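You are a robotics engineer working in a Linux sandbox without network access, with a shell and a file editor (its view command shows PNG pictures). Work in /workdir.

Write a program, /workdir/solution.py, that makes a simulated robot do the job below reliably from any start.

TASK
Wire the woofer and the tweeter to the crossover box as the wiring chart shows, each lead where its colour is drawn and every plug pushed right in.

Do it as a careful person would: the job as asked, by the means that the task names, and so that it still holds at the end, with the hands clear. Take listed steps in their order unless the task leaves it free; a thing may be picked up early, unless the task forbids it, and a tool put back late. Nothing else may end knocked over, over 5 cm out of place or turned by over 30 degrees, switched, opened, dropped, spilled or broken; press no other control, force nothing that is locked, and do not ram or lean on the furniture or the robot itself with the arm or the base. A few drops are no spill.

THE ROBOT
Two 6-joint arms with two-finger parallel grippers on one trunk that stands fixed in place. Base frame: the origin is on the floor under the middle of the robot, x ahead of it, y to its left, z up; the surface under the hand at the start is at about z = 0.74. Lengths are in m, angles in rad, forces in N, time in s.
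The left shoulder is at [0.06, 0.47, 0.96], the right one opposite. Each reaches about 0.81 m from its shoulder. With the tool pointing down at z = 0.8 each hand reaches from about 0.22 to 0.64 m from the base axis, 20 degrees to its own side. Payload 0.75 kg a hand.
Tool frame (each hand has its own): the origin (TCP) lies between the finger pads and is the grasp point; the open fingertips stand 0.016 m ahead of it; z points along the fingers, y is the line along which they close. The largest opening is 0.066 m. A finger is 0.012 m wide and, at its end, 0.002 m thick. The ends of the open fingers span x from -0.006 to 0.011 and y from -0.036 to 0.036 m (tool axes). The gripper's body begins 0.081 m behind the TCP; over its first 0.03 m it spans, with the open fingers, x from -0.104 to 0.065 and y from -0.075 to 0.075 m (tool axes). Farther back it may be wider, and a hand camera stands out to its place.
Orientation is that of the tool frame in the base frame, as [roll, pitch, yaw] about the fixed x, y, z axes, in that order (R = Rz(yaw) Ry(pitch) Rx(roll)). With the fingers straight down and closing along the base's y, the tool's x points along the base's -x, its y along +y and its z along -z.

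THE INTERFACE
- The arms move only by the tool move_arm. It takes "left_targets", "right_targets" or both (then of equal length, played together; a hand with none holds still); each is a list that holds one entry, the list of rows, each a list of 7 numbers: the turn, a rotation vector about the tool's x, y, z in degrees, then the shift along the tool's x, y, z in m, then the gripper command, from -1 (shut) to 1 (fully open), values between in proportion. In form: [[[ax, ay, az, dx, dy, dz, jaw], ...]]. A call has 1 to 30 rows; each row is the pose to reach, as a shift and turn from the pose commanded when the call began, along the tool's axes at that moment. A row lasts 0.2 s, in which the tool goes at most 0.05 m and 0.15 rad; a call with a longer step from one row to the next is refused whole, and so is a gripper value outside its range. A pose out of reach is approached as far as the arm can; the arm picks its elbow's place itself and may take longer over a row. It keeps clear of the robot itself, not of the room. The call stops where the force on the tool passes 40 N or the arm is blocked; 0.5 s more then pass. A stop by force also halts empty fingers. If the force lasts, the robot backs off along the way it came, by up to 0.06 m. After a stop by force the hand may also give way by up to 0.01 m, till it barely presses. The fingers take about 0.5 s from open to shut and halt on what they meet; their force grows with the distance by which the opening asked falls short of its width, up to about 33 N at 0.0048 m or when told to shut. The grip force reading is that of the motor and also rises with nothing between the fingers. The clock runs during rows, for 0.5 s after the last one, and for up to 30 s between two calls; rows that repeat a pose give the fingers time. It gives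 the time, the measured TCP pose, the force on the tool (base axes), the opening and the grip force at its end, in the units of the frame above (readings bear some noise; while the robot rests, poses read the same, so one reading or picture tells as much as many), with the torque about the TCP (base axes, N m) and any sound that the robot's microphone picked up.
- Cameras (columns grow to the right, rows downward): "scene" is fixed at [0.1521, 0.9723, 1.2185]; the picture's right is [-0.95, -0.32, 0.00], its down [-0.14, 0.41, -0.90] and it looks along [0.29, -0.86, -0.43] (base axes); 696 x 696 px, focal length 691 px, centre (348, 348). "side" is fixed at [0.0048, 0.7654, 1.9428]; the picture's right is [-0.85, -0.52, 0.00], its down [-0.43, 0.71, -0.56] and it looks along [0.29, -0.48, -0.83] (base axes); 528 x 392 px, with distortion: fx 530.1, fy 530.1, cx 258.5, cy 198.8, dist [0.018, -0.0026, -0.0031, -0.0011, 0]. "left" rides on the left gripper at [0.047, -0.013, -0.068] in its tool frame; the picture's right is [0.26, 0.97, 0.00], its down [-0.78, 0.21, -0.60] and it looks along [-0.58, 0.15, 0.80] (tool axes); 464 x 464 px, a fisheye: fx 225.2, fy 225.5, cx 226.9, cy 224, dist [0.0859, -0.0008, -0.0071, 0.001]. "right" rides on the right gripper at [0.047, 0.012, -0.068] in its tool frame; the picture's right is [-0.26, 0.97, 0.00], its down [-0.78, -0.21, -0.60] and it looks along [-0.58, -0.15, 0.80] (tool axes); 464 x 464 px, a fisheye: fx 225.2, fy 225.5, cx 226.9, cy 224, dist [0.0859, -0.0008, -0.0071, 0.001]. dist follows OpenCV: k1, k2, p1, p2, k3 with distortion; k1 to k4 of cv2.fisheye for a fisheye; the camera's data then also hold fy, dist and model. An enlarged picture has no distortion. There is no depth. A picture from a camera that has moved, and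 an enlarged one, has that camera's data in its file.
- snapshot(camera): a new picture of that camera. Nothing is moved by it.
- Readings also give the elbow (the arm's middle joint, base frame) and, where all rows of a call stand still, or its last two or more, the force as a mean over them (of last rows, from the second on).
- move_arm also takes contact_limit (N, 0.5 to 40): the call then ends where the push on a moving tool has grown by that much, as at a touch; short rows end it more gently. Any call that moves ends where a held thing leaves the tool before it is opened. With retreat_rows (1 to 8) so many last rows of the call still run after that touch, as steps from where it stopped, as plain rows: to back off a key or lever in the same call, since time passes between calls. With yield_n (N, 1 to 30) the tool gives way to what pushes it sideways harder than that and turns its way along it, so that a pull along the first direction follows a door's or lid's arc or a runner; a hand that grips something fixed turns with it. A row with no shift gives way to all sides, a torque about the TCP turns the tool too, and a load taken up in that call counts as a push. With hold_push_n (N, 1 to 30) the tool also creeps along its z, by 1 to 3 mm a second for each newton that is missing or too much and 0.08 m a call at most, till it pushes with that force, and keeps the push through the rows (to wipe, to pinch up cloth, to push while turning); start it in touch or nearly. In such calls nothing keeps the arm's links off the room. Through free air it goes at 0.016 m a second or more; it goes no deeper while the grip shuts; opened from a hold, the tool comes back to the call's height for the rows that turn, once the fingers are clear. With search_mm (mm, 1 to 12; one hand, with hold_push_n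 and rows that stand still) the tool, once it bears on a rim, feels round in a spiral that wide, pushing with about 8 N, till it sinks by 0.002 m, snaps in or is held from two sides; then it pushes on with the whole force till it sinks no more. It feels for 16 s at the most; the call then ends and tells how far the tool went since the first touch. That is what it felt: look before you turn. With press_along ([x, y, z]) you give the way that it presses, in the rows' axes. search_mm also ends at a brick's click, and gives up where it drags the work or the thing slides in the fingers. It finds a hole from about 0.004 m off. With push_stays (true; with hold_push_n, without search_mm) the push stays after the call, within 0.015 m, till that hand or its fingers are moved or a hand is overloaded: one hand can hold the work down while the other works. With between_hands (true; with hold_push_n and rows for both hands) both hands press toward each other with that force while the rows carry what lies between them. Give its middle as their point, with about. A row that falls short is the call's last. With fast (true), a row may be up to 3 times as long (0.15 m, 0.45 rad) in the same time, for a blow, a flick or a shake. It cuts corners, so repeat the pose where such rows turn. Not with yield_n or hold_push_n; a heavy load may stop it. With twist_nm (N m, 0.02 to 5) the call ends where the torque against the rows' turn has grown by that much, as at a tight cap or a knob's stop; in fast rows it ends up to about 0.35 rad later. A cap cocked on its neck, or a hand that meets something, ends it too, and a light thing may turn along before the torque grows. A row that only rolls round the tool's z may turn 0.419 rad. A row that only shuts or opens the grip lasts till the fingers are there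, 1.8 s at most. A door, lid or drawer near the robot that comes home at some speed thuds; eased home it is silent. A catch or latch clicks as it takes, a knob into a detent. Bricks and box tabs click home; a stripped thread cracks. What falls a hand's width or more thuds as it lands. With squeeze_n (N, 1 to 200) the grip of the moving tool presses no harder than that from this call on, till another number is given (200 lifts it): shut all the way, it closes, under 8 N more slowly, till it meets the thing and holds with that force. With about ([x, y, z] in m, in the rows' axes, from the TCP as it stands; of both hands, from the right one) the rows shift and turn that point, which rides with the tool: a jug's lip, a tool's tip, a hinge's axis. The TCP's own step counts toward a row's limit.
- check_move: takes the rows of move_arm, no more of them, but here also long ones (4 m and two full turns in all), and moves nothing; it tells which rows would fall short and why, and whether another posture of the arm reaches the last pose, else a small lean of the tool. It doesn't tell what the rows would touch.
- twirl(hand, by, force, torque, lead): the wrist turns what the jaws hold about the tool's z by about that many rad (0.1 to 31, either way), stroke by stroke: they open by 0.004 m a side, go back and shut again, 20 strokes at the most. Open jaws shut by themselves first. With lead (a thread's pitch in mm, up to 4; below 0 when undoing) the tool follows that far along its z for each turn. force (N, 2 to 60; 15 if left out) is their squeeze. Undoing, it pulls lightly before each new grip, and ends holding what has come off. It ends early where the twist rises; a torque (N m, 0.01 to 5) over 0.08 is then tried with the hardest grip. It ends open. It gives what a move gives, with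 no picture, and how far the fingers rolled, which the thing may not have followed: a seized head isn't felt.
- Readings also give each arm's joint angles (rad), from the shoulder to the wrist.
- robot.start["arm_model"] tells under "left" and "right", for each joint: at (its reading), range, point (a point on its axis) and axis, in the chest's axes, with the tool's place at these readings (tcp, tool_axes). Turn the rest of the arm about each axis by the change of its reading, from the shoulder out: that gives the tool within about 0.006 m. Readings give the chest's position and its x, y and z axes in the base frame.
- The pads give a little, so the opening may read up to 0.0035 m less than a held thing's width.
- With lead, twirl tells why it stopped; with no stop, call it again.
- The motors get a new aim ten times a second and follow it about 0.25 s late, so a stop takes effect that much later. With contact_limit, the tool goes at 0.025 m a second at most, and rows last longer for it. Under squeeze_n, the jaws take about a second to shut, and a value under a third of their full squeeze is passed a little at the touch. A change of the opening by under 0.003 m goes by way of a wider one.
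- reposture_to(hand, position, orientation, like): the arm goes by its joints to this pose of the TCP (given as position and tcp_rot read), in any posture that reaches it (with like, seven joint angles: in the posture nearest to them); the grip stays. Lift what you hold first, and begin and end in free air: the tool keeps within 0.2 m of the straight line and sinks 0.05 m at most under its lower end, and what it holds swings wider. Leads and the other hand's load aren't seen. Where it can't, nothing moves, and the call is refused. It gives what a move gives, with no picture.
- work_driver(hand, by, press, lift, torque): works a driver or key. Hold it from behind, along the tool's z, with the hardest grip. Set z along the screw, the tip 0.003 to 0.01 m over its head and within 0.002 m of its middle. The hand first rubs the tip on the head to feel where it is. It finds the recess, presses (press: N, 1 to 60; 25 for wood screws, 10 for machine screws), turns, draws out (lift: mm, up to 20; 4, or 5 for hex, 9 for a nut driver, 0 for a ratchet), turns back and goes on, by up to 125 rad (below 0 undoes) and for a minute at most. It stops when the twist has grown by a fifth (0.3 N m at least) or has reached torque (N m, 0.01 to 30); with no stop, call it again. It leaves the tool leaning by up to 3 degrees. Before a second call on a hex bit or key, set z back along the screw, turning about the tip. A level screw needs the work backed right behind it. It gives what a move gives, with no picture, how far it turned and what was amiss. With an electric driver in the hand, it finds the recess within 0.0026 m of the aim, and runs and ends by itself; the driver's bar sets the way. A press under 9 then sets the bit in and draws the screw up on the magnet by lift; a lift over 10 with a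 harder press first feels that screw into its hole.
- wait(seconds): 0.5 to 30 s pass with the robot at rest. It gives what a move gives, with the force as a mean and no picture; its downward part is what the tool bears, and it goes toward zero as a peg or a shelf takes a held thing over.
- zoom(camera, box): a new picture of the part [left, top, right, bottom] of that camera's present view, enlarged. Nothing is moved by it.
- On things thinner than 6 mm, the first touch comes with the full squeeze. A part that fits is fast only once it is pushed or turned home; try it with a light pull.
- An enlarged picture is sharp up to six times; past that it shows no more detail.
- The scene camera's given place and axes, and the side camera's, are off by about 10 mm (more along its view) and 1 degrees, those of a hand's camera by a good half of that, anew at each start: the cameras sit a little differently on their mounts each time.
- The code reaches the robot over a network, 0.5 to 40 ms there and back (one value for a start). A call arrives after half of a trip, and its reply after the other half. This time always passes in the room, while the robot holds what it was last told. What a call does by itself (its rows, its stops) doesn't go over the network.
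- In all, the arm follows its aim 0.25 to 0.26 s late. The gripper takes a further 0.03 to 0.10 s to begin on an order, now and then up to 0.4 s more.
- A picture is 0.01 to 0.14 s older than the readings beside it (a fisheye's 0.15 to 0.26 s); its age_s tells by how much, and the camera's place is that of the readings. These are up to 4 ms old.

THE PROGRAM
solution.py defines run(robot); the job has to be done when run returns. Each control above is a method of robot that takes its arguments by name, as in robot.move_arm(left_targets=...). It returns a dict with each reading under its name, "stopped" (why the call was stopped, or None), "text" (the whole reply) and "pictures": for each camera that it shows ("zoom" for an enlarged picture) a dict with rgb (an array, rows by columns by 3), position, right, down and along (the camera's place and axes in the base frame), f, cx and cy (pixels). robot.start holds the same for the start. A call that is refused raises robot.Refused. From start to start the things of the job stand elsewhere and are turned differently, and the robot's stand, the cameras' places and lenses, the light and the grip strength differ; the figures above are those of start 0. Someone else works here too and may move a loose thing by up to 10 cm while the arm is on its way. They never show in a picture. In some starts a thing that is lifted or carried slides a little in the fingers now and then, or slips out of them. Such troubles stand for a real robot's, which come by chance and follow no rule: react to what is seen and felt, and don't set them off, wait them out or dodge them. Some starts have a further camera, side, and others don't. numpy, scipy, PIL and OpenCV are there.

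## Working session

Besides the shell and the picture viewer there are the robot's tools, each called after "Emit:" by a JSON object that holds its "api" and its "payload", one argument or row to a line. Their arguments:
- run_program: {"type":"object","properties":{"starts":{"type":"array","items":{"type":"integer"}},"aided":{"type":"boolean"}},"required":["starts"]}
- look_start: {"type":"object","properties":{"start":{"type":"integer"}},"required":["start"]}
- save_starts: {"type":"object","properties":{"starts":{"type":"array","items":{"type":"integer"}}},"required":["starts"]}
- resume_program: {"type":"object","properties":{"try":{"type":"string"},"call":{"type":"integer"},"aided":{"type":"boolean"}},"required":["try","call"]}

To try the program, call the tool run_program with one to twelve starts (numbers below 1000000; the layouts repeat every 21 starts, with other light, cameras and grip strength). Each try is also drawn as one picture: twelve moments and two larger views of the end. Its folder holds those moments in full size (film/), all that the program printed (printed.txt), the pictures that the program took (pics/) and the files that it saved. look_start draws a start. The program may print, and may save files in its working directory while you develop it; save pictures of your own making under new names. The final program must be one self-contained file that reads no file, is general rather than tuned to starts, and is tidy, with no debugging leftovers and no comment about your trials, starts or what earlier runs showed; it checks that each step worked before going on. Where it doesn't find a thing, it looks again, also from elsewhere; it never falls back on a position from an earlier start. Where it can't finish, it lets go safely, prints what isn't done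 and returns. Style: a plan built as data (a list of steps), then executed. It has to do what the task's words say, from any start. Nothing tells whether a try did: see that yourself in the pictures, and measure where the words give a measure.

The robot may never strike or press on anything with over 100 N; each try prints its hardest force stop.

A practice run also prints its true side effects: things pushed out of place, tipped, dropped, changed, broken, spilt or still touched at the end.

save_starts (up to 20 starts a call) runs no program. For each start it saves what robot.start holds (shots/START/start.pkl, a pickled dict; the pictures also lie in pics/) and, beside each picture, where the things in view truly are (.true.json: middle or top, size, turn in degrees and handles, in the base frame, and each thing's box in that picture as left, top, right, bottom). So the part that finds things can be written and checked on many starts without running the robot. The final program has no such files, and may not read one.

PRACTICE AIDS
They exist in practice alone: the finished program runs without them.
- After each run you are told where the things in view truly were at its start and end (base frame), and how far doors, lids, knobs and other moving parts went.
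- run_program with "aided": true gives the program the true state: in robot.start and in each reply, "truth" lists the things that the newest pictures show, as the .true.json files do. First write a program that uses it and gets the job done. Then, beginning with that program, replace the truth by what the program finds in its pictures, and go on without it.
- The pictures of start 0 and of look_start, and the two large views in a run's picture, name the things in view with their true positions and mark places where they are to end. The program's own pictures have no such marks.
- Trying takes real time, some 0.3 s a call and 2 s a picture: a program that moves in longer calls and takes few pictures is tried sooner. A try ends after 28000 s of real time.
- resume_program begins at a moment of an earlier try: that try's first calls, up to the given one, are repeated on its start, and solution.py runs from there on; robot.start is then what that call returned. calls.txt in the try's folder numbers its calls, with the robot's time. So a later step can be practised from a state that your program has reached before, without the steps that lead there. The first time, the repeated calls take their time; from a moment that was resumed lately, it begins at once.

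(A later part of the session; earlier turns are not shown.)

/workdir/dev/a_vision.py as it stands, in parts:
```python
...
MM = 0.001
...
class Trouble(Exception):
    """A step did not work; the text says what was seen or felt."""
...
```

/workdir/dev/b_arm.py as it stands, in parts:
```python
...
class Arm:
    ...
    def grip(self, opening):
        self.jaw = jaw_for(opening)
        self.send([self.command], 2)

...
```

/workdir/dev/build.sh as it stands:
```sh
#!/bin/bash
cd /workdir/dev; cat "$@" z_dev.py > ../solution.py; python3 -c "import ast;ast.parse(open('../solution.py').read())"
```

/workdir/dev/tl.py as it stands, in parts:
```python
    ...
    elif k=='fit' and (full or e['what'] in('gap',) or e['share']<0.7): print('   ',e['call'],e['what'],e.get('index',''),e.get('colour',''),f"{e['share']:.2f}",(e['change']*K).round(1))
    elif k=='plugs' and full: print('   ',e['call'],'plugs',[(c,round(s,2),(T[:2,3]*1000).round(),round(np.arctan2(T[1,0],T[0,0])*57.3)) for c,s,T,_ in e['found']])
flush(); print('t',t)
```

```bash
        return min(ranked, key=lambda entry: entry[0] + self.best_hold(entry[1], holds).cost)[1]

    # ------------------------------------------------------------ getting about

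    def park(self, arm):
        arm.travel(hand_pose((0.32, 0.44 * arm.outward, 0.97), pitch=10 * DEG), CLEAR + 0.03, FULL_OPENING)

    def use(self, arm):
        """Makes room for this arm."""
        if self.working not in (None, arm):
            self.park(self.working)
        self.working = arm
        return arm

    def clear_hands(self):
        if self.working:
            self.park(self.working)
        self.working = None

    def let_go(self):
        """After a trouble: leaves the plug in its socket or lays it down, and lifts the open hand."""
        arm, hold = self.working, self.hold
        if arm is None:
            return
        try:
            if hold:
                arm.grip(0)
                tip, held = self.tip(), arm.opening > 2 * MM
                if np.linalg.norm(tip[1:]) < 0.01 and tip[0] > (7 * MM if held else -5 * MM):
                    self.gaps[hold.index] = PIN / 2
                elif held:
                    self.lay_down()
        finally:
            self.hold = None
            arm.grip(max(AJAR, arm.opening))
            arm.go(shifted(arm.tool, (-0.008, 0, max(0.01, CLEAR - arm.tool[2, 3]))), pace=0.02)

    # ------------------------------------------------------------ looking round

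    def calibrate_cameras(self):
        for arm in self.arms:
            self.park(arm)
            for turn in (25, -50, 0):
                picture = self.robot.snapshot(camera=arm.side)["pictures"][arm.side]
                mount = calibrate_mount(picture, arm.mount, arm.opening)
                if mount is not None:
                    arm.mount = mount
                    break
                arm.go(arm.tool @ pose(turn=(0, 0, turn * DEG)))
            else:
                raise Trouble(f"the {arm.side} camera does not show its fingers")

    def find_boxes(self):
        sightings = []
        for x, places in ((0.36, (0.29, 0.07)), (0.33, (0.4, 0.17))):
            for arm in self.arms:
                for y in np.multiply(places, arm.outward):
                    self.use(arm).travel(hand_pose((x, y, 0.88), pitch=42 * DEG), CLEAR, FULL_OPENING)
                    for side in (0.075, -0.075):
                        view = arm.look(np.array([0.52, y + side, TABLE + SOCKET_HEIGHT]), 0.26)
                        sightings += [Sighting(arm, fit) for fit in find_pairs(view)]
            if len(group_sightings(sightings)) == 4:
                break
        else:
            raise Trouble("the four pairs of sockets are not all in sight")
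        self.pairs = calibrate(self.arms, sightings)
        for arm in self.arms[::-1]:
            for pair in self.pairs[::-arm.outward]:
                spot = pair @ hand_pose((-0.085, 0, 0.05), pitch=22 * DEG)
                if arm.strain(spot) < 1:
                    self.use(arm).travel(spot, CLEAR)
                    sightings += [Sighting(arm, fit) for fit in find_pairs(arm.look(pair[:3, 3] - (0, 0, 0.01), 0.14))]
        self.pairs = calibrate(self.arms, sightings)
        note("pairs", pairs=self.pairs, n=len(sightings), offsets=[a.offsets for a in self.arms])  #DEV
        if len(self.pairs) != 4 or abs(apart(*self.pairs[1:3]) - 0.128) > 0.012:
            raise Trouble("the sockets seen are not those of a crossover between two speakers")

    def read_wiring(self):
        crossover = upright((self.pairs[1] + self.pairs[2]) / 2)
        for arm in sorted(self.arms, key=lambda arm: -arm.outward * crossover[1, 3]):
            for back, yaw in ((0.14, 0), (0.2, 8), (0.2, -8)):
                spot = crossover @ hand_pose((-back, -0.02 * arm.outward, 0.14), (yaw - 5 * arm.outward) * DEG, 35 * DEG)
                self.use(arm).travel(spot, CLEAR, FULL_OPENING)
                self.chart = read_chart(arm.look(apply(crossover, (0.25, 0, 0.13)), 0.48), crossover)
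                if self.chart:
                    return
        raise Trouble("the wiring chart could not be read")

    def note_plugs(self, view, colours):
        """Adds what a view shows to the loose plugs."""
        view.hidden += hull_mask(view, self.plugged_solids(), 1)
        found = find_plugs(view, colours, self.on_bench)
        note("plugs", found=[(c, s, f.pose, f.share) for c, s, f in found], fits=[(f.pose, f.points, f.good, f.seen) for _, _, f in found])  #DEV
        for colour in colours:
            fresh = [(score - 0.1 * sum(apart(fit.pose, spot) < 0.02 for spot in self.missed), lying(fit.pose))
                     for seen, score, fit in found if seen == colour]
            kept = []
            for score, plug in sorted(fresh + self.loose[colour], key=lambda entry: -entry[0]):
                if score > 0.45 and all(np.linalg.norm(apply(inv(other), plug[:3, 3]) / (3, 1, 1)) > 0.011 for _, other in kept):
                    kept.append((score, plug))
            self.loose[colour] = kept[:len(self.open_sockets(colour))]

    def find_leads(self, colours=tuple(COLOURS), near=0.5):
        """Looks the table over, beginning near that y, till the loose plugs of these colours are found."""

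        def lacking(sure):
            return [c for c in colours if sum(score > sure for score, _ in self.loose[c]) < len(self.open_sockets(c))]

        self.loose.update({colour: [] for colour in colours})
        for x, pitch, places in ((0.31, 12, (0.06, 0.24, 0.42)), (0.38, 20, (0.0, 0.15, 0.33)), (0.27, 2, (0.13, 0.33, 0.53))):
            for y in sorted(set(places) | set(np.negative(places)), key=lambda y: abs(y - near)):
                arm = self.use(self.arms[int(y < 0)])
                arm.travel(hand_pose((x, y, 0.92), pitch=pitch * DEG), CLEAR, FULL_OPENING)
                self.note_plugs(arm.look(), lacking(0.8))
                if not lacking(0.65):
                    break
            note("loose", loose=self.loose)  #DEV
            if not lacking(LIKELY):
                return
        if lacking(0):
            raise Trouble(f"not all {' and '.join(lacking(0))} plugs are in sight")

    def plug_for(self, index):
        """Where the plug for a socket lies: of a lead's two, the left one goes to the left socket."""
        colour = self.chart[index]
        if len(self.loose[colour]) < len(self.open_sockets(colour)):
            self.find_leads([colour], self.socket(index)[1, 3])
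        return sorted((plug for _, plug in self.loose[colour]), key=lambda T: -T[1, 3])[self.open_sockets(colour).index(index)]

    def sight_pair(self, arm, index):
        """Finds the pair with this socket again, from higher up if need be, and goes with it if it has moved."""
        for reach, size in ((8 * MM, 0.125), (45 * MM, 0.22), (0.11, 0.36), (8 * MM, 0.14)):
            pair = self.pairs[index // 2]
            view = arm.look(apply(pair, (-0.008, 0, -0.008)), size)
            fingers = view.hidden
            in_hand = [apply(arm.tool @ self.hold.plug, solid) for solid in PLUG_SOLIDS] if self.hold else []
            view.hidden = fingers + hull_mask(view, self.plugged_solids() + in_hand, 2)
            steps = span(reach, 1.5 * MM if reach < 0.02 else 2.5 * MM)
            moves = grid(steps, steps, span(2 * MM * (reach < 0.02), 2 * MM), span(8 * DEG * (reach > 0.02), 4 * DEG))
            poses = [pair @ level(move[:3], move[3]) for move in moves]
            scores = np.concatenate([pair_scores(view, part) for part in np.array_split(poses, len(poses) // 2000 + 1)])
            fit = fit_pair(view, poses[np.argmax(scores)], [5 * MM, 5 * MM, 2 * MM, 0.5 * DEG, 0.5 * DEG, 2 * DEG])
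            note("fit", what="pair", fits=[(fit.pose, fit.points, fit.good, fit.seen)], change=np.r_[(inv(pair) @ fit.pose)[:3, 3], turn_of(inv(pair) @ fit.pose)], share=fit.share, cov=fit.covariance, score=scores.max(), pose=fit.pose, index=index)  #DEV
            view.hidden = fingers
            if fit.good.sum() < 45 or fit.share < 0.6:
                arm.go(shifted(arm.tool, (0, 0, 0.02)))
                continue
            moved = upright(fit.pose) @ inv(upright(pair))
            if index // 2 in (1, 2):
                self.pairs[3 - index // 2] = moved @ self.pairs[3 - index // 2]
            self.pairs[index // 2] = fit.pose
            if apart(pair, fit.pose) < 0.02:
                return view
            arm.travel(moved @ arm.tool, CLEAR)
        raise Trouble(f"the socket {NAMES[index]} is not in sight")

    def measure_gap(self, view, index):
        """Notes how much of the pin still shows at a socket, or that no plug is in it."""
        view.hidden += hull_mask(view, [apply(self.socket(index), ring(0, 12.5))])
        fit = track_plug(view, self.chart[index], self.socket(index) @ SEATED, grid(np.arange(-14, 2) * MM, [0], [0]),
                         grid(span(30 * DEG, 10 * DEG), [0], [0]), [10 * MM, 0.4 * MM, 0.4 * MM, 20 * DEG, 1.5 * DEG, 1.5 * DEG],
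                         pin=False)
        note("fit", what="gap", fits=[(fit.pose, fit.points, fit.good, fit.seen)], change=fit.change, share=fit.share, index=index)  #DEV
        if fit.share > 0.55:
            self.gaps[index] = max(0, -fit.change[0])
        elif fit.share < 0.3:
            self.gaps.pop(index, None)

    def inspect(self, *indices):
        """Looks at sockets of one pair from above."""
        hold = easiest(self.socket_holds(indices[0]))
        spot = self.socket(indices[0]) @ pose(turn=(hold.lean, 0, 0)) @ SEATED @ inv(hold.plug)
        aside = np.mean([self.socket(index)[:3, 3] for index in indices], 0) - self.socket(indices[0])[:3, 3]
        self.use(hold.arm).travel(shifted(spot, aside + (-0.006, 0, 0.07)), CLEAR, FULL_OPENING)
        view = self.sight_pair(hold.arm, indices[0])
        for index in indices:
            self.measure_gap(view, index)

    # ------------------------------------------------------------ taking a plug

    def come_over(self, index):
        """Brings a hand over the plug for a socket, and gives the plug's pose as seen from there."""
        colour, holds = self.chart[index], self.socket_holds(index)
        for _ in range(4):
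            plug = self.plug_for(index)
            taker, facing = self.best_hold(plug, holds).arm, level(plug[:3, 3], np.clip(yaw_of(plug), -0.7, 0.7))
            spots = [(arm, facing @ hand_pose((-0.08 * pitch, 0, 0.115), pitch=pitch), pitch)
                     for arm in self.arms for pitch in np.array([16, 26, 37]) * DEG]
            arm, spot, _ = min(spots, key=lambda s: s[0].strain(s[1]) + 0.7 * (s[0] is not taker) + s[2] ** 2)
            self.use(arm).travel(spot, CLEAR, FULL_OPENING)
            self.loose = {c: [(min(score, LIKELY), T) for score, T in found if apart(T, plug) > 0.05]
                          for c, found in self.loose.items()}
            self.note_plugs(arm.look(plug[:3, 3], 0.26), [c for c in COLOURS if self.open_sockets(c)])
            if all(apart(T, plug) > 0.03 for _, T in self.loose[colour]):
                self.missed.append(plug)
            elif len(self.loose[colour]) == len(self.open_sockets(colour)) and apart(self.plug_for(index), plug) < 0.03:
                return self.plug_for(index)
        raise Trouble(f"the {colour} plug could not be made out")

    def follow_plug(self, arm, colour, plug, reach):
        """The pose of a plug on the table, from close by."""
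        view = arm.look(plug[:3, 3], 0.075 + 2 * reach)
        fit = track_plug(view, colour, plug, grid(span(reach, MM), span(reach, MM), [0]),
                         grid([0], [0], span(9 * DEG, 3 * DEG)), [reach, reach, 1.2 * MM, 2 * DEG, 1.5 * DEG, 6 * DEG])
        note("fit", what="follow", fits=[(fit.pose, fit.points, fit.good, fit.seen)], share=fit.share, change=fit.change, pose=fit.pose, colour=colour)  #DEV
        if fit.share < 0.4:
            raise Trouble(f"the {colour} plug is not where it lay")
        return fit.pose

    def grasp(self, plug, hold):
        """Takes a plug off the table. The fingers come down shut, so that no other lead gets between them."""
        arm, colour, tool = self.use(hold.arm), self.chart[hold.index], inv(hold.taken)
        note("hold", index=hold.index, cost=hold.cost, side=hold.arm.side, plug=hold.plug, lean=hold.lean)  #DEV
        if hold.cost > 3:
            raise Trouble(f"no hand can take the {colour} plug as it lies")
        arm.travel(drawn_up(plug @ tool, 0.07), CLEAR, 2 * MM)
        arm.go(drawn_up(plug @ tool, 0.019), pace=0.015, rest=1)
        arm.grip(AJAR)
        seen = self.follow_plug(arm, colour, plug, 8 * MM)
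        arm.go(drawn_up(lying(seen) @ tool, 0.014), rest=0)
        for _ in range(3):
            arm.go(lying(seen) @ tool, pace=0.007)
            seen = self.follow_plug(arm, colour, seen, 4 * MM)
            if np.all(np.abs((inv(lying(seen)) @ arm.tool @ hold.taken)[:3, 3]) < MM * np.array([2.5, 2.5, 1.8])):
                break
        self.hold, hold.plug = hold, squared_up(inv(arm.tool) @ seen)
        self.loose[colour] = [entry for entry in self.loose[colour] if entry[1] is not plug]
        arm.grip(0)
        if arm.opening < 2 * MM:
            raise Trouble(f"the fingers have missed the {colour} plug")
        arm.go(*(shifted(arm.tool, by) for by in ((-0.005, 0, 0.004), (-0.028, 0, 0.008), (-0.035, 0, 0.045))), pace=0.012)

    def lay_down(self):
        """Lays the plug in the hand at a free place."""
        hold, arm, colour = self.hold, self.hold.arm, self.chart[self.hold.index]
        if self.tip()[0] > -0.03:
            arm.go(arm.tool @ pose(-0.035 * hold.plug[:3, 0]), pace=0.012, rest=0)
        spot = self.free_spot(hold)
        note("lay", spot=spot, at=arm.tool @ hold.plug)  #DEV
        arm.travel(shifted(spot @ inv(hold.taken), (0, 0, 0.03)), TABLE + 0.085)
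        arm.go(shifted(spot @ inv(hold.taken), (0, 0, 2 * MM)), pace=0.008, rest=0)
        self.hold = None
        self.loose[colour] = (self.loose[colour] + [(LIKELY, spot)])[:len(self.open_sockets(colour))]
        arm.grip(AJAR)
        arm.go(drawn_up(arm.tool, 0.05), pace=0.015, rest=0)

    def check_hold(self):
        """Sees that the plug is in the hand, and how it sits there."""
        arm, colour = self.hold.arm, self.chart[self.hold.index]
        if not 9 * MM < arm.opening < 13.5 * MM:
            raise Trouble(f"the fingers are {arm.opening / MM:.0f} mm apart, which is not the width of a plug")
        guess = arm.tool @ squared_up(self.hold.plug)
        view = arm.look(apply(guess, (3 * MM, 0, 0)), 0.07)
        fit = fit_plug(view, colour, guess, [1.5 * MM, 0.3 * MM, 0.7 * MM, 2 * DEG, 1.5 * DEG, 0.7 * DEG])
        if fit.share < 0.75 or abs(fit.change[4]) > 2.5 * DEG:
            fit = track_plug(view, colour, guess, grid(span(8 * MM, MM), [0], span(3 * MM, MM)),
                             grid([0], span(25 * DEG, 5 * DEG), [0]), [4 * MM, 0.3 * MM, 1.5 * MM, 2 * DEG, 8 * DEG, 0.7 * DEG])
        note("fit", what="hold", fits=[(fit.pose, fit.points, fit.good, fit.seen)], held=inv(arm.tool) @ fit.pose, share=fit.share, cov=fit.covariance, change=fit.change, pose=fit.pose, colour=colour)  #DEV
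        if fit.share < 0.5:
            raise Trouble(f"the {colour} plug does not show between the fingers as it should")
        self.hold.plug = inv(arm.tool) @ fit.pose

    def take(self, index):
        """Takes the plug for a socket. One that lies badly, or has just been fumbled, is first moved to a better place."""
        plug, holds = self.come_over(index), self.socket_holds(index)
        self.fumbles[index] += 1
        if self.fumbles[index] % 2 == 0 or self.best_hold(plug, holds).cost > easiest(holds).cost + 0.8:
            self.grasp(plug, self.moving_hold(plug, index))
            self.lay_down()
            plug = self.come_over(index)
        self.grasp(plug, self.best_hold(plug, holds))
        self.check_hold()
        self.fumbles[index] = 0

    # ------------------------------------------------------------ plugging in

    def tool_for(self, *tip):
        """The tool's pose that has the pin along the socket's axis, with its tip there in the socket's frame."""
        return self.socket(self.hold.index) @ pose(tip - TIP, (self.hold.lean, 0, 0)) @ inv(self.hold.plug)

    def tip(self):
        return apply(inv(self.socket(self.hold.index)) @ self.hold.arm.tool @ self.hold.plug, TIP)

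    def run_up(self, depths, aim):
        """Steps along the axis through free air; gives the force that the joints' friction shows meanwhile."""
        arm, forces = self.hold.arm, []
        for depth in depths:
            arm.go(self.tool_for(depth, *aim), pace=0.006, gain=0.7)
            note("step", what="run", tip=self.tip(), force=arm.force)  #DEV
            forces.append(arm.force)
        return np.mean(forces[-3:], 0)

    def push(self, aim, drag):
        """Pushes the plug in step by step till it has snapped home, giving way sideways once the pin is in.

        Gives how much of the pin is thought to show then, or None if the pin has met the socket's rim.
        """
        arm, sag, axes = self.hold.arm, self.hold.arm.sag, self.socket(self.hold.index)[:3, :3]
        tip, load, owed, since_snap = self.tip(), np.zeros(3), 0, 0
        try:
            for _ in range(30):
                across = aim if tip[0] < 4 * MM else tip[1:] + np.clip(load[1:] * (0.4, 0.15), -1.2, 1.2) * MM
                arm.go(self.tool_for(tip[0] + 2.5 * MM, *across), pace=0.006, gain=0.8, free=False)
                gained, tip = self.tip()[0] - tip[0], self.tip()
                load = axes.T @ (arm.force - drag)
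                owed += 2.5 * MM - gained
                since_snap += since_snap > 0 or "snap" in (arm.reply.get("heard") or "")
                note("step", what="push", tip=tip, force=load, owed=owed)  #DEV
                if since_snap > 3 or (since_snap > 1 and load[0] < -12):
                    break
                if since_snap == 0 and tip[0] < 7 * MM and owed > 5.5 * MM:
                    return None
                if load[0] < -26 or (since_snap == 0 and tip[0] > PIN + 7 * MM):
                    break
            return 0 if since_snap else max(2 * MM, PIN - tip[0])
        finally:
            arm.relax(sag)

    def put_in(self):
        arm, index = self.hold.arm, self.hold.index
        arm.travel(self.tool_for(-0.035, 0, 0.075), CLEAR, rest=0)
        for aim in AIMS:
            arm.go(self.tool_for(-0.022, 0, 0.075), self.tool_for(0.002, 0, 0.075))
            self.sight_pair(arm, index)
            arm.go(self.tool_for(-0.024, 0, 0.065), self.tool_for(-0.03, *aim), self.tool_for(-0.02, *aim), pace=0.02)
            self.check_hold()
            seated = self.tool_for(PIN, 0, 0)
            if self.room(seated, 12 * MM) < 1.5 * MM or arm.strain(seated) > self.hold.cost + 1.5:
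                raise Trouble(f"the {self.chart[index]} plug has slid too far in the fingers")
            gap = self.push(aim, self.run_up(MM * np.array([-14, -9, -5, -2]), aim))
            if gap is not None:
                return self.leave(gap)
            arm.go(self.tool_for(-0.02, *self.tip()[1:]), pace=0.008, rest=0)
        raise Trouble(f"the {self.chart[index]} plug does not find the socket {NAMES[index]}")

    def leave(self, gap):
        """Lets go of a plug in its socket, and looks how far it is in."""
        arm, index = self.hold.arm, self.hold.index
        self.hold, self.gaps[index] = None, gap
        arm.grip(AJAR)
        arm.go(shifted(arm.tool, (-0.004, 0, 0.025)), pace=0.015, rest=0)
        arm.go(shifted(arm.tool, (-0.002, 0, 0.035)), opening=FULL_OPENING, rest=3)
        self.measure_gap(self.sight_pair(arm, index), index)

    def press_home(self, index):
        """Takes hold of a plug that sticks in its socket, and pushes it right in."""
        hold, depth = easiest(self.socket_holds(index)), PIN - self.gaps[index]
        arm, self.hold = self.use(hold.arm), hold
        arm.travel(self.tool_for(depth - 0.012, 0, 0.03), CLEAR - 0.02, AJAR, rest=1)
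        arm.go(self.tool_for(depth - 0.012, 0, 0), pace=0.01, rest=0)
        drag = self.run_up(depth + MM * np.array([-7, -3, 0]), (0, 0))
        hold.plug = hold.plug @ pose((depth - self.tip()[0], 0, 0))
        arm.grip(0)
        gap = self.push((0, 0), drag)
        self.leave(self.gaps[index] if gap is None else gap)

    # ------------------------------------------------------------ the steps

    def connect(self, index):
        """Sees to it that the plug which the chart shows at a socket is right in."""
        if index in self.gaps and not self.is_home(index):
            self.inspect(index)
        if index not in self.gaps:
            self.take(index)
            self.put_in()
        for _ in range(2):
            if index in self.gaps and not self.is_home(index):
                self.press_home(index)
        if not self.is_home(index):
            raise Trouble(f"the {self.chart[index]} plug is not right in the socket {NAMES[index]}")

    def wiring_steps(self):
        lies = [self.plug_for(index) for index in range(8)]
        goals = [self.socket(index) @ SEATED for index in range(8)]
        return [Step(f"the {self.chart[index]} plug in {NAMES[index]}", self.connect, (index,))
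                for index in wiring_order(self.chart, lies, goals)]


# ---------------------------------------------------------------- the plan

Step = namedtuple("Step", "name action arguments", defaults=[()])


def execute(job, plan, tries):
    """Runs the steps, each up to so many times; gives those that did not work."""
    failed = []
    for step in plan:
        for _ in range(tries if job.time < PATIENCE else 1):
            try:
                note("step", what="begin", name=step.name)  #DEV
                step.action(*step.arguments)
                break
            except (Trouble, job.robot.Refused) as trouble:
                print(f"{step.name}: {trouble}")
                note("trouble", text=f"{step.name}: {trouble}")  #DEV
                try:
                    job.let_go()
                except (Trouble, job.robot.Refused) as trouble:
                    print(f"letting go: {trouble}")
                    note("trouble", text=f"letting go: {trouble}")  #DEV
        else:
            failed.append(step)
    return failed


def run(robot):
    job = Job(robot)
    survey = [Step("the hand cameras", job.calibrate_cameras), Step("the boxes", job.find_boxes),
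              Step("the chart", job.read_wiring), Step("the leads", job.find_leads)]
    if not any(execute(job, [step], 3) for step in survey):
        wiring = job.wiring_steps()
        checks = [Step(f"a look at {NAMES[index][:-2]}", job.inspect, (index, index + 1)) for index in (6, 4, 2, 0)]
        for _ in range(3):
            execute(job, wiring, 4)
            execute(job, checks, 2)
            if all(map(job.is_home, range(8))) or job.time > PATIENCE:
                break
    execute(job, [Step("the hands clear", job.clear_hands)], 2)
    undone = [NAMES[index] for index in range(8) if not job.is_home(index)]
    print("Not done: the plugs for " + ", ".join(undone) if undone else "All eight plugs are right in.")
EOF
python3 - <<'EOF'
s=open('/workdir/dev/c_bench.py').read()
s=s.replace('''def plug_in_hand(pitch''','''def easiest(holds):
    return min(holds, key=lambda hold: hold.cost)


def plug_in_hand(pitch''')
open('/workdir/dev/c_bench.py','w').write(s)
EOF
cat > t16.py <<'EOF'
"""reach and order on the layouts"""
from lay import *
from types import SimpleNamespace as S
import time, types
m=types.ModuleType('sol'); sys.modules['sol']=m
m.note=lambda *a,**k:None
for p in ('a_vision.py','b_arm.py','c_bench.py','d_job.py'): exec(compile(open('/workdir/dev/'+p).read(),p,'exec'),m.__dict__)
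globals().update({k:v for k,v in m.__dict__.items() if k[:2]!='__'})
for k in range(21):
    try: pairs,loose,leads,box,T=layout(k)
    except KeyError: continue
    job=Job(S(start=pickle.load(open(f'/workdir/shots/{k}/start.pkl','rb'))))
    job.pairs=pairs; job.chart=('red','black','red','black','yellow','blue','blue','yellow')
    job.loose={c:[(1,p@pose((-.015,0,0))) for p in v] for c,v in loose.items()}
    if any(len(v)!=2 for v in loose.values()): print(k,'incomplete'); continue
    order=[s.arguments[0] for s in job.wiring_steps()]
    out=''; more=''
    for i in order:
        p=job.plug_for(i); holds=job.socket_holds(i); h=job.best_hold(p,holds)
        out+=f" {i}:{h.arm.side[0]}{np.arctan2(h.plug[2,0],-h.plug[0,0])/DEG:.0f}/{abs(h.lean)/DEG:.0f}({h.cost:.1f}/{easiest(holds).cost:.1f})"
        if h.cost>easiest(holds).cost+0.8:
            t=time.time(); mh=job.moving_hold(p,i); mh.arm.read=mh.arm.posture(p@inv(mh.taken))
            job.loose[job.chart[i]]=[e for e in job.loose[job.chart[i]] if e[1] is not p]
            s=job.free_spot(mh); h=job.best_hold(s,holds)
            more+=f"\n      move {i} by {mh.arm.side} ({mh.cost:.1f}) {dict(job.grips_tried)} {p[:2,3]} {yaw_of(p)/DEG:.0f} -> {s[:2,3]} {yaw_of(s)/DEG:.0f} then {h.arm.side} {h.cost:.1f}  {time.time()-t:.1f}s"
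        job.loose[job.chart[i]]=[e for e in job.loose[job.chart[i]] if e[1] is not p]
        job.gaps[i]=0
    print(k,out+more)
EOF
python3 - <<'EOF'
s=open('/workdir/dev/tools.py').read()
s=s.replace("""    g={'note':lambda *a,**k:None}
""","""    import types
    m=types.ModuleType('ns_'+str(len(sys.modules))); sys.modules[m.__name__]=m; g=m.__dict__; g['note']=lambda *a,**k:None
""").replace("""    return g
def plot""","""    return {k:v for k,v in g.items() if k[:2]!='__'}
def plot""")
open('/workdir/dev/tools.py','w').write(s)
EOF
time python3 t16.py
```

```text
0  0:l16/0(0.4/0.1) 1:l16/0(0.1/0.1) 3:l16/0(0.1/0.1) 2:l16/0(0.1/0.1) 4:l16/0(0.1/0.1) 6:r16/0(0.1/0.1) 7:r31/0(0.6/0.1) 5:r26/20(0.6/0.2)
1  0:l16/0(0.1/0.1) 2:l16/0(0.1/0.1) 1:l16/0(0.1/0.1) 3:l16/10(0.2/0.2) 4:r16/0(0.1/0.1) 5:r16/0(0.5/0.1) 6:r16/0(0.7/0.1) 7:r16/0(0.1/0.1)
2  0:l16/0(0.2/0.1) 3:l16/0(0.1/0.1) 1:l16/0(0.2/0.1) 2:l16/0(0.2/0.1) 4:l16/10(0.2/0.2) 6:r21/10(0.2/0.2) 7:r31/0(1.5/0.1) 5:l37/10(1.1/0.5)
      move 7 by left (0.1) {(7, np.float64(0.002)): 1} [0.44 0.02] -19 -> [0.35 0.05] 20 then right 0.2  10.9s
3  0:l16/0(0.1/0.1) 2:l21/10(0.2/0.2) 3:r16/10(0.2/0.2) 1:l16/0(0.1/0.1) 4:r16/0(0.1/0.1) 5:r16/0(0.1/0.1) 6:r16/0(0.3/0.1) 7:r16/0(0.1/0.1)
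4  0:l16/0(0.1/0.1) 3:l16/10(0.2/0.2) 1:l16/0(0.1/0.1) 2:l16/0(0.1/0.1) 4:r21/10(0.2/0.2) 6:r16/0(0.3/0.1) 5:r16/0(0.1/0.1) 7:r16/0(0.1/0.1)
5  0:l16/0(0.8/0.1) 1:l16/0(0.1/0.1) 3:l16/0(0.1/0.1) 2:l16/0(0.4/0.1) 4:r16/0(0.1/0.1) 5:r16/0(0.6/0.1) 6:r16/0(0.5/0.1) 7:r16/0(0.1/0.1)
6  0:l16/0(0.2/0.1) 1:l16/0(0.1/0.1) 2:l16/0(0.1/0.1) 3:l16/0(0.1/0.1) 4:l21/10(0.2/0.2) 6:r16/10(0.2/0.2) 5:r31/20(1.9/0.5) 7:r21/0(0.3/0.1)
      move 5 by right (0.0) {(5, np.float64(0.002)): 1} [ 0.46 -0.09] 8 -> [ 0.34 -0.06] -20 then left 0.5  10.9s
7  0:l16/0(0.5/0.1) 1:l16/0(0.2/0.1) 3:l16/0(0.1/0.1) 2:l16/0(0.7/0.1) 4:l16/10(0.2/0.2) 5:r16/20(0.4/0.4) 7:r16/0(0.3/0.1) 6:r16/0(0.1/0.1)
8  0:l16/0(1.0/0.1) 3:l16/0(0.1/0.1) 1:l16/0(0.2/0.1) 2:l16/0(1.6/0.1) 4:l16/0(0.1/0.1) 6:r16/0(0.1/0.1) 5:l26/0(0.4/0.1) 7:r16/0(0.1/0.1)
      move 0 by left (0.2) {(0, np.float64(0.002)): 1} [0.37 0.41] -31 -> [0.4  0.38] 20 then left 0.4  7.1s
      move 2 by left (0.4) {(0, np.float64(0.002)): 1, (2, np.float64(0.002)): 1} [0.32 0.34] -31 -> [0.29 0.28] 20 then left 0.2  7.5s
9  0:l16/0(0.1/0.1) 2:l26/20(0.6/0.6) 3:r26/20(0.6/0.6) 1:l16/0(0.4/0.1) 4:r16/10(0.2/0.2) 6:r16/0(0.1/0.1) 7:r16/0(0.1/0.1) 5:r26/0(0.2/0.1)
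11  0:l16/0(0.2/0.1) 1:l16/0(0.1/0.1) 2:l16/0(0.3/0.1) 3:l16/10(0.2/0.2) 4:r21/10(0.3/0.3) 6:r16/0(0.5/0.1) 7:r16/0(0.1/0.1) 5:r16/0(0.4/0.1)
12  0:l16/0(0.8/0.1) 1:l16/0(0.1/0.1) 3:l16/10(0.2/0.2) 2:l16/0(0.5/0.1) 4:r16/0(0.1/0.1) 6:r16/0(0.1/0.1) 7:r16/0(0.1/0.1) 5:r16/0(0.1/0.1)
13  0:l16/0(0.2/0.1) 1:l16/0(0.1/0.1) 2:l16/0(0.1/0.1) 3:l16/10(0.2/0.2) 6:r16/0(0.1/0.1) 4:r21/10(0.2/0.2) 7:r16/0(0.1/0.1) 5:r16/0(0.1/0.1)
14  1:l16/0(0.1/0.1) 0:l16/0(0.6/0.1) 3:l16/10(0.2/0.2) 2:l16/0(0.6/0.1) 6:r16/0(0.1/0.1) 7:r16/0(0.1/0.1) 5:r31/20(1.0/0.9) 4:l26/10(0.4/0.4)
15  0:l16/0(0.1/0.1) 1:l16/0(0.1/0.1) 2:l16/10(0.2/0.2) 3:r21/10(0.2/0.2) 4:r16/0(0.1/0.1) 6:r16/0(0.6/0.1) 5:r16/0(0.6/0.1) 7:r16/0(0.1/0.1)
16  0:l16/0(0.1/0.1) 3:r21/10(0.2/0.2) 2:l21/10(0.2/0.2) 1:l16/0(0.1/0.1) 4:r16/0(0.1/0.1) 6:r16/0(0.6/0.1) 5:r16/0(0.7/0.1) 7:r16/0(0.1/0.1)
17  0:l16/0(0.1/0.1) 3:l16/10(0.2/0.2) 2:l16/0(0.1/0.1) 1:l16/0(0.1/0.1) 4:r21/20(0.4/0.4) 6:r16/0(0.1/0.1) 5:r16/10(0.2/0.2) 7:r16/0(0.1/0.1)
18  0:l16/0(0.4/0.1) 1:l16/0(0.1/0.1) 2:l16/0(0.1/0.1) 3:l16/0(0.1/0.1) 4:l21/10(0.2/0.2) 6:r16/0(0.1/0.1) 5:r16/20(0.4/0.4) 7:r16/0(0.2/0.1)
19  0:l16/0(0.2/0.1) 3:l16/10(0.2/0.2) 2:l16/0(0.1/0.1) 1:l16/0(0.1/0.1) 4:r16/0(0.1/0.1) 6:r16/0(0.1/0.1) 5:r16/0(0.1/0.1) 7:r16/0(0.1/0.1)
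20  0:l16/0(0.1/0.1) 1:l16/0(0.1/0.1) 3:l16/10(0.2/0.2) 2:l16/0(0.1/0.1) 4:r16/0(0.1/0.1) 6:r16/0(0.2/0.1) 7:r16/0(0.1/0.1) 5:r16/0(0.1/0.1)
real	1m29.334s
user	1m27.673s
sys	0m0.496s
```

```bash
cd /workdir/dev; python3 - <<'EOF'
def sub(path,a,b):
    s=open(path).read(); assert s.count(a)==1,(path,a,s.count(a)); open(path,'w').write(s.replace(a,b))
sub('d_job.py','''        self.loose[colour] = [entry for entry in self.loose[colour] if entry[1] is not plug]
        arm.grip(0)
        if arm.opening < 2 * MM:
            raise Trouble(f"the fingers have missed the {colour} plug")
''','''        arm.grip(0)
        if arm.opening < 2 * MM:
            raise Trouble(f"the fingers have missed the {colour} plug")
        self.loose[colour] = [entry for entry in self.loose[colour] if entry[1] is not plug]
''')
sub('tl.py',"    elif k=='plugs' and full","    elif k=='lay': print('   ',e['call'],'lay',(e['at'][:3,3]*1000).round(),'->',(e['spot'][:2,3]*1000).round())\n    elif k=='plugs' and full")
EOF
./build.sh a_vision.py b_arm.py c_bench.py d_job.py; python3 -m pyflakes ../solution.py 2>/dev/null | head
```

```text
(no output)
```

Emit:
{"api": "run_program", "payload": {
  "starts": [22,34,27,23,29,32],
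  "aided": true
}}

```text
start 22: the program ran to its end; ended at 536 s after 385 calls; force stops 0; side effects: none; picture: runs/015_start22/film.png
truly, at the start (base frame, m): red test lead middle [0.306, 0.187, 0.743]; red plug middle [0.399, 0.24, 0.746], turned -81.0 degrees; red plug middle [0.427, 0.166, 0.746], turned -85.0 degrees; black test lead middle [0.311, 0.172, 0.744]; black plug middle [0.423, 0.202, 0.746], turned -98.0 degrees; black plug middle [0.413, 0.121, 0.746], turned -95.0 degrees; yellow test lead middle [0.301, -0.121, 0.743]; yellow plug middle [0.391, -0.049, 0.746], turned -72.0 degrees; yellow plug middle [0.416, -0.125, 0.746], turned -72.0 degrees; blue test lead middle [0.283, -0.309, 0.743]; blue plug middle [0.364, -0.227, 0.746], turned -65.0 degrees; blue plug middle [0.397, -0.3, 0.746], turned -65.0 degrees; tweeter test box middle [0.532, -0.274, 0.784], turned -94.0 degrees; crossover box middle [0.546, -0.009, 0.782], turned -89.0 degrees; woofer test box middle [0.548, 0.227, 0.784], turned -92.0 degrees
truly, at the end (base frame, m): red test lead middle [0.363, 0.158, 0.759]; red plug middle [0.463, 0.256, 0.78], turned -91.0 degrees; red plug middle [0.458, 0.079, 0.78], turned -89.0 degrees; black test lead middle [0.362, 0.126, 0.76]; black plug middle [0.462, 0.204, 0.78], turned -91.0 degrees; black plug middle [0.46, 0.027, 0.78], turned -89.0 degrees; yellow test lead middle [0.364, -0.166, 0.76]; yellow plug middle [0.461, -0.049, 0.78], turned -89.0 degrees; yellow plug middle [0.444, -0.293, 0.78], turned -94.0 degrees; blue test lead middle [0.353, -0.165, 0.757]; blue plug middle [0.462, -0.101, 0.78], turned -89.0 degrees; blue plug middle [0.448, -0.241, 0.78], turned -94.0 degrees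; thumb nut middle [0.31, -0.585, 0.747], turned -90.0 degrees; grey coil middle [0.39, -0.575, 0.749], turned -65.0 degrees; new diaphragm middle [0.335, 0.605, 0.748], turned -98.0 degrees; cream coil middle [0.485, -0.555, 0.753], turned -105.0 degrees
All eight plugs are right in.

start 34: the program ran to its end; ended at 3080 s after 1404 calls; force stops 1, the hardest at 50 N; side effects: none; picture: runs/015_start34/film.png
truly, at the start (base frame, m): red test lead middle [0.283, 0.229, 0.743]; red plug middle [0.377, 0.295, 0.746], turned -75.0 degrees; red plug middle [0.397, 0.218, 0.746], turned -75.0 degrees; black test lead middle [0.324, 0.026, 0.744]; black plug middle [0.397, 0.115, 0.746], turned -58.0 degrees; black plug middle [0.431, 0.056, 0.746], turned -55.0 degrees; yellow test lead middle [0.341, -0.081, 0.744]; yellow plug middle [0.435, -0.023, 0.746], turned -82.0 degrees; yellow plug middle [0.458, -0.098, 0.746], turned -78.0 degrees; blue test lead middle [0.255, -0.135, 0.742]; blue plug middle [0.357, -0.08, 0.746], turned -78.0 degrees; blue plug middle [0.367, -0.158, 0.746], turned -82.0 degrees; tweeter test box middle [0.575, -0.218, 0.784], turned -90.0 degrees; crossover box middle [0.588, 0.024, 0.782], turned -87.0 degrees; woofer test box middle [0.59, 0.289, 0.784], turned -83.0 degrees
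truly, at the end (base frame, m): red test lead middle [0.4, 0.202, 0.763]; red plug middle [0.501, 0.303, 0.78], turned -82.0 degrees; red plug middle [0.497, 0.109, 0.78], turned -87.0 degrees; black test lead middle [0.328, 0.193, 0.75]; black plug middle [0.507, 0.251, 0.78], turned -82.0 degrees; black plug middle [0.237, 0.136, 0.682], turned -160.0 degrees; yellow test lead middle [0.331, -0.2, 0.762]; yellow plug middle [0.304, -0.062, 0.748], turned -5.0 degrees; yellow plug middle [0.489, -0.245, 0.78], turned -90.0 degrees; blue test lead middle [0.309, -0.187, 0.742]; blue plug middle [0.225, -0.163, 0.608], turned -3.0 degrees; blue plug middle [0.489, -0.193, 0.78], turned -90.0 degrees; thumb nut middle [0.36, -0.535, 0.747], turned -90.0 degrees; grey coil middle [0.44, -0.525, 0.749], turned -65.0 degrees; thumb nut middle [0.39, -0.61, 0.747], turned -90.0 degrees; new diaphragm middle [0.385, 0.655, 0.748], turned -98.0 degrees
the black plug in LOW -: no hand can take the black plug as it lies
the black plug in LOW -: no hand can take the black plug as it lies
the black plug in LOW -: no hand can take the black plug as it lies
the black plug in LOW -: no hand can take the black plug as it lies
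the yellow plug in HIGH +: no hand can take the yellow plug as it lies
the yellow plug in HIGH +: the left arm fell short
letting go: the left arm fell short
the yellow plug in HIGH +: the yellow plug is not where it lay
the yellow plug in HIGH +: the right arm fell short
the blue plug in HIGH -: not all blue plugs are in sight
the blue plug in HIGH -: not all blue plugs are in sight
the blue plug in HIGH -: not all blue plugs are in sight
the blue plug in HIGH -: not all blue plugs are in sight
the black plug in LOW -: the left arm stopped in row 6 (left hand): the force on the tool passed its limit at 50 N (the readings are from after the stop); the commanded pose is now the measured one
the black plug in LOW -: the black plug could not be made out
the black plug in LOW -: the black plug is not where it lay
the black plug in LOW -: the left arm fell short
the yellow plug in HIGH +: no hand can take the yellow plug as it lies
the yellow plug in HIGH +: no hand can take the yellow plug as it lies
the yellow plug in HIGH +: no hand can take the yellow plug as it lies
the yellow plug in HIGH +: no hand can take the yellow plug as it lies
the blue plug in HIGH -: not all blue plugs are in sight
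the blue plug in HIGH -: not all blue plugs are in sight
the blue plug in HIGH -: not all blue plugs are in sight
the blue plug in HIGH -: not all blue plugs are in sight
the black plug in LOW -: the left arm fell short
the black plug in LOW -: the left arm fell short
the black plug in LOW -: the left arm fell short
the black plug in LOW -: the left arm fell short
the yellow plug in HIGH +: no hand can take the yellow plug as it lies
the yellow plug in HIGH +: no hand can take the yellow plug as it lies
the yellow plug in HIGH +: no hand can take the yellow plug as it lies
the yellow plug in HIGH +: no hand can take the yellow plug as it lies
the blue plug in HIGH -: not all blue plugs are in sight
the blue plug in HIGH -: not all blue plugs are in sight
the blue plug in HIGH -: not all blue plugs are in sight
the blue plug in HIGH -: not all blue plugs are in sight
Not done: the plugs for LOW -, HIGH +, HIGH -

start 27: the program ran to its end; ended at 1154 s after 698 calls; force stops 0; side effects: none; picture: runs/015_start27/film.png
truly, at the start (base frame, m): red test lead middle [0.354, 0.295, 0.745]; red plug middle [0.432, 0.381, 0.746], turned -65.0 degrees; red plug middle [0.467, 0.309, 0.746], turned -61.0 degrees; black test lead middle [0.362, 0.241, 0.743]; black plug middle [0.477, 0.236, 0.746], turned -112.0 degrees; black plug middle [0.446, 0.162, 0.746], turned -113.0 degrees; yellow test lead middle [0.366, 0.015, 0.743]; yellow plug middle [0.475, 0.05, 0.746], turned -93.0 degrees; yellow plug middle [0.472, -0.03, 0.746], turned -93.0 degrees; blue test lead middle [0.366, -0.144, 0.743]; blue plug middle [0.468, -0.09, 0.746], turned -82.0 degrees; blue plug middle [0.478, -0.169, 0.746], turned -82.0 degrees; woofer test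 box middle [0.63, 0.389, 0.784], turned -91.0 degrees; crossover box middle [0.65, 0.135, 0.782], turned -90.0 degrees; tweeter test box middle [0.644, -0.13, 0.784], turned -95.0 degrees
truly, at the end (base frame, m): red test lead middle [0.457, 0.317, 0.759]; red plug middle [0.545, 0.415, 0.78], turned -90.0 degrees; red plug middle [0.565, 0.226, 0.78], turned -90.0 degrees; black test lead middle [0.457, 0.265, 0.759]; black plug middle [0.544, 0.363, 0.78], turned -90.0 degrees; black plug middle [0.565, 0.174, 0.78], turned -90.0 degrees; yellow test lead middle [0.47, -0.018, 0.759]; yellow plug middle [0.565, 0.098, 0.78], turned -90.0 degrees; yellow plug middle [0.553, -0.145, 0.78], turned -96.0 degrees; blue test lead middle [0.459, -0.041, 0.772]; blue plug middle [0.565, 0.046, 0.78], turned -90.0 degrees; blue plug middle [0.558, -0.093, 0.78], turned -96.0 degrees; thumb nut middle [0.41, -0.435, 0.747], turned -90.0 degrees; thumb nut middle [0.44, -0.51, 0.747], turned -90.0 degrees; grey coil middle [0.49, -0.425, 0.749], turned -65.0 degrees; thumb nut middle [0.51, -0.51, 0.747], turned -90.0 degrees
the blue plug in HIGH -: the right arm stopped in row 3 (right hand): the held thing left the tool; the commanded pose is now the measured one
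the blue plug in HIGH -: not all blue plugs are in sight
the blue plug in HIGH -: not all blue plugs are in sight
the blue plug in HIGH -: not all blue plugs are in sight
the yellow plug in tweeter -: the right arm stopped in row 3 (right hand): the held thing left the tool; the commanded pose is now the measured one
All eight plugs are right in.

start 23: the program ran to its end; ended at 1377 s after 744 calls; force stops 0; side effects: none; picture: runs/015_start23/film.png
truly, at the start (base frame, m): red test lead middle [0.401, 0.451, 0.743]; red plug middle [0.506, 0.498, 0.746], turned -87.0 degrees; red plug middle [0.511, 0.418, 0.746], turned -87.0 degrees; black test lead middle [0.336, 0.23, 0.743]; black plug middle [0.451, 0.234, 0.746], turned -109.0 degrees; black plug middle [0.425, 0.158, 0.746], turned -109.0 degrees; yellow test lead middle [0.355, 0.094, 0.743]; yellow plug middle [0.47, 0.098, 0.746], turned -109.0 degrees; yellow plug middle [0.444, 0.022, 0.746], turned -109.0 degrees; blue test lead middle [0.379, -0.035, 0.743]; blue plug middle [0.49, -0.061, 0.746], turned -124.0 degrees; blue plug middle [0.446, -0.128, 0.746], turned -124.0 degrees; woofer test box middle [0.637, 0.381, 0.784], turned -93.0 degrees; crossover box middle [0.65, 0.135, 0.782], turned -90.0 degrees
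truly, at the end (base frame, m): red test lead middle [0.467, 0.328, 0.757]; red plug middle [0.552, 0.411, 0.78], turned -93.0 degrees; red plug middle [0.564, 0.225, 0.78], turned -90.0 degrees; black test lead middle [0.459, 0.264, 0.759]; black plug middle [0.55, 0.359, 0.78], turned -93.0 degrees; black plug middle [0.564, 0.173, 0.78], turned -90.0 degrees; yellow test lead middle [0.384, 0.111, 0.752]; yellow plug middle [0.565, 0.097, 0.78], turned -90.0 degrees; yellow plug middle [0.313, 0.028, 0.747], turned -116.0 degrees; blue test lead middle [0.458, -0.019, 0.761]; blue plug middle [0.564, 0.045, 0.78], turned -90.0 degrees; blue plug middle [0.56, -0.089, 0.78], turned -94.0 degrees; thumb nut middle [0.41, -0.435, 0.747], turned -90.0 degrees; thumb nut middle [0.44, -0.51, 0.747], turned -90.0 degrees; grey coil middle [0.49, -0.425, 0.749], turned -65.0 degrees; thumb nut middle [0.51, -0.51, 0.747], turned -90.0 degrees
the yellow plug in tweeter -: the yellow plug is not where it lay
the yellow plug in tweeter -: the yellow plug is not where it lay
the yellow plug in tweeter -: the yellow plug is not where it lay
the yellow plug in tweeter -: the yellow plug is not where it lay
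a look at HIGH: the socket HIGH + is not in sight
a look at HIGH: the socket HIGH + is not in sight
a look at LOW: the socket LOW + is not in sight
a look at LOW: the socket LOW + is not in sight
the yellow plug in tweeter -: the yellow plug is not where it lay
the yellow plug in tweeter -: the fingers have missed the yellow plug
the yellow plug in tweeter -: the fingers are 14 mm apart, which is not the width of a plug
the yellow plug in tweeter -: the yellow plug is not where it lay
a look at HIGH: the socket HIGH + is not in sight
a look at HIGH: the socket HIGH + is not in sight
a look at LOW: the socket LOW + is not in sight
the yellow plug in tweeter -: the yellow plug is not where it lay
the yellow plug in tweeter -: the yellow plug does not show between the fingers as it should
the yellow plug in tweeter -: the yellow plug does not show between the fingers as it should
the yellow plug in tweeter -: the yellow plug is not where it lay
a look at HIGH: the socket HIGH + is not in sight
a look at HIGH: the socket HIGH + is not in sight
Not done: the plugs for tweeter -

start 29: the program ran to its end; ended at 665 s after 453 calls; force stops 0; side effects: none; picture: runs/015_start29/film.png
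truly, at the start (base frame, m): red test lead middle [0.257, 0.428, 0.742]; red plug middle [0.37, 0.407, 0.746], turned -121.0 degrees; red plug middle [0.328, 0.338, 0.746], turned -121.0 degrees; black test lead middle [0.279, 0.213, 0.743]; black plug middle [0.393, 0.232, 0.746], turned -101.0 degrees; black plug middle [0.378, 0.154, 0.746], turned -101.0 degrees; yellow test lead middle [0.315, 0.014, 0.743]; yellow plug middle [0.42, 0.06, 0.746], turned -87.0 degrees; yellow plug middle [0.425, -0.02, 0.746], turned -87.0 degrees; blue test lead middle [0.254, -0.055, 0.743]; blue plug middle [0.367, -0.081, 0.746], turned -121.0 degrees; blue plug middle [0.322, -0.147, 0.746], turned -125.0 degrees; woofer test box middle [0.575, 0.391, 0.784], turned -89.0 degrees; crossover box middle [0.581, 0.134, 0.782], turned -94.0 degrees; tweeter test box middle [0.585, -0.105, 0.784], turned -88.0 degrees
truly, at the end (base frame, m): red test lead middle [0.397, 0.319, 0.761]; red plug middle [0.489, 0.416, 0.78], turned -89.0 degrees; red plug middle [0.504, 0.225, 0.78], turned -92.0 degrees; black test lead middle [0.398, 0.267, 0.759]; black plug middle [0.489, 0.364, 0.78], turned -89.0 degrees; black plug middle [0.502, 0.173, 0.78], turned -92.0 degrees; yellow test lead middle [0.409, -0.019, 0.763]; yellow plug middle [0.501, 0.097, 0.78], turned -91.0 degrees; yellow plug middle [0.501, -0.134, 0.78], turned -88.0 degrees; blue test lead middle [0.397, -0.037, 0.763]; blue plug middle [0.499, 0.045, 0.78], turned -91.0 degrees; blue plug middle [0.499, -0.082, 0.78], turned -88.0 degrees; thumb nut middle [0.36, -0.435, 0.747], turned -90.0 degrees; thumb nut middle [0.39, -0.51, 0.747], turned -90.0 degrees; grey coil middle [0.44, -0.425, 0.749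], turned -65.0 degrees; thumb nut middle [0.46, -0.51, 0.747], turned -90.0 degrees
All eight plugs are right in.

start 32: the program ran to its end; ended at 637 s after 443 calls; force stops 0; side effects: none; picture: runs/015_start32/film.png
truly, at the start (base frame, m): red test lead middle [0.383, 0.411, 0.743]; red plug middle [0.497, 0.399, 0.746], turned -116.0 degrees; red plug middle [0.462, 0.328, 0.746], turned -116.0 degrees; black test lead middle [0.309, 0.139, 0.743]; black plug middle [0.42, 0.108, 0.746], turned -126.0 degrees; black plug middle [0.373, 0.044, 0.746], turned -126.0 degrees; yellow test lead middle [0.332, -0.132, 0.743]; yellow plug middle [0.425, -0.064, 0.746], turned -74.0 degrees; yellow plug middle [0.446, -0.142, 0.746], turned -74.0 degrees; blue test lead middle [0.27, -0.262, 0.743]; blue plug middle [0.344, -0.173, 0.746], turned -60.0 degrees; blue plug middle [0.383, -0.244, 0.746], turned -61.0 degrees; woofer test box middle [0.585, 0.262, 0.784], turned -89.0 degrees; crossover box middle [0.591, 0.022, 0.782], turned -91.0 degrees; tweeter test box middle [0.589, -0.229, 0.784], turned -89.0 degrees
truly, at the end (base frame, m): red test lead middle [0.435, 0.183, 0.772]; red plug middle [0.498, 0.286, 0.78], turned -89.0 degrees; red plug middle [0.509, 0.115, 0.78], turned 84.0 degrees; black test lead middle [0.403, 0.147, 0.759]; black plug middle [0.499, 0.234, 0.78], turned -89.0 degrees; black plug middle [0.508, 0.063, 0.78], turned -92.0 degrees; yellow test lead middle [0.416, -0.134, 0.763]; yellow plug middle [0.506, -0.014, 0.78], turned -91.0 degrees; yellow plug middle [0.503, -0.256, 0.78], turned -89.0 degrees; blue test lead middle [0.4, -0.135, 0.759]; blue plug middle [0.503, -0.065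, 0.78], turned -92.0 degrees; blue plug middle [0.502, -0.204, 0.78], turned -89.0 degrees; thumb nut middle [0.36, -0.535, 0.747], turned -90.0 degrees; grey coil middle [0.44, -0.525, 0.749], turned -65.0 degrees; thumb nut middle [0.39, -0.61, 0.747], turned -90.0 degrees; cream coil middle [0.535, -0.505, 0.753], turned -105.0 degrees
the red plug in LOW +: the red plug is not where it lay
All eight plugs are right in.
```

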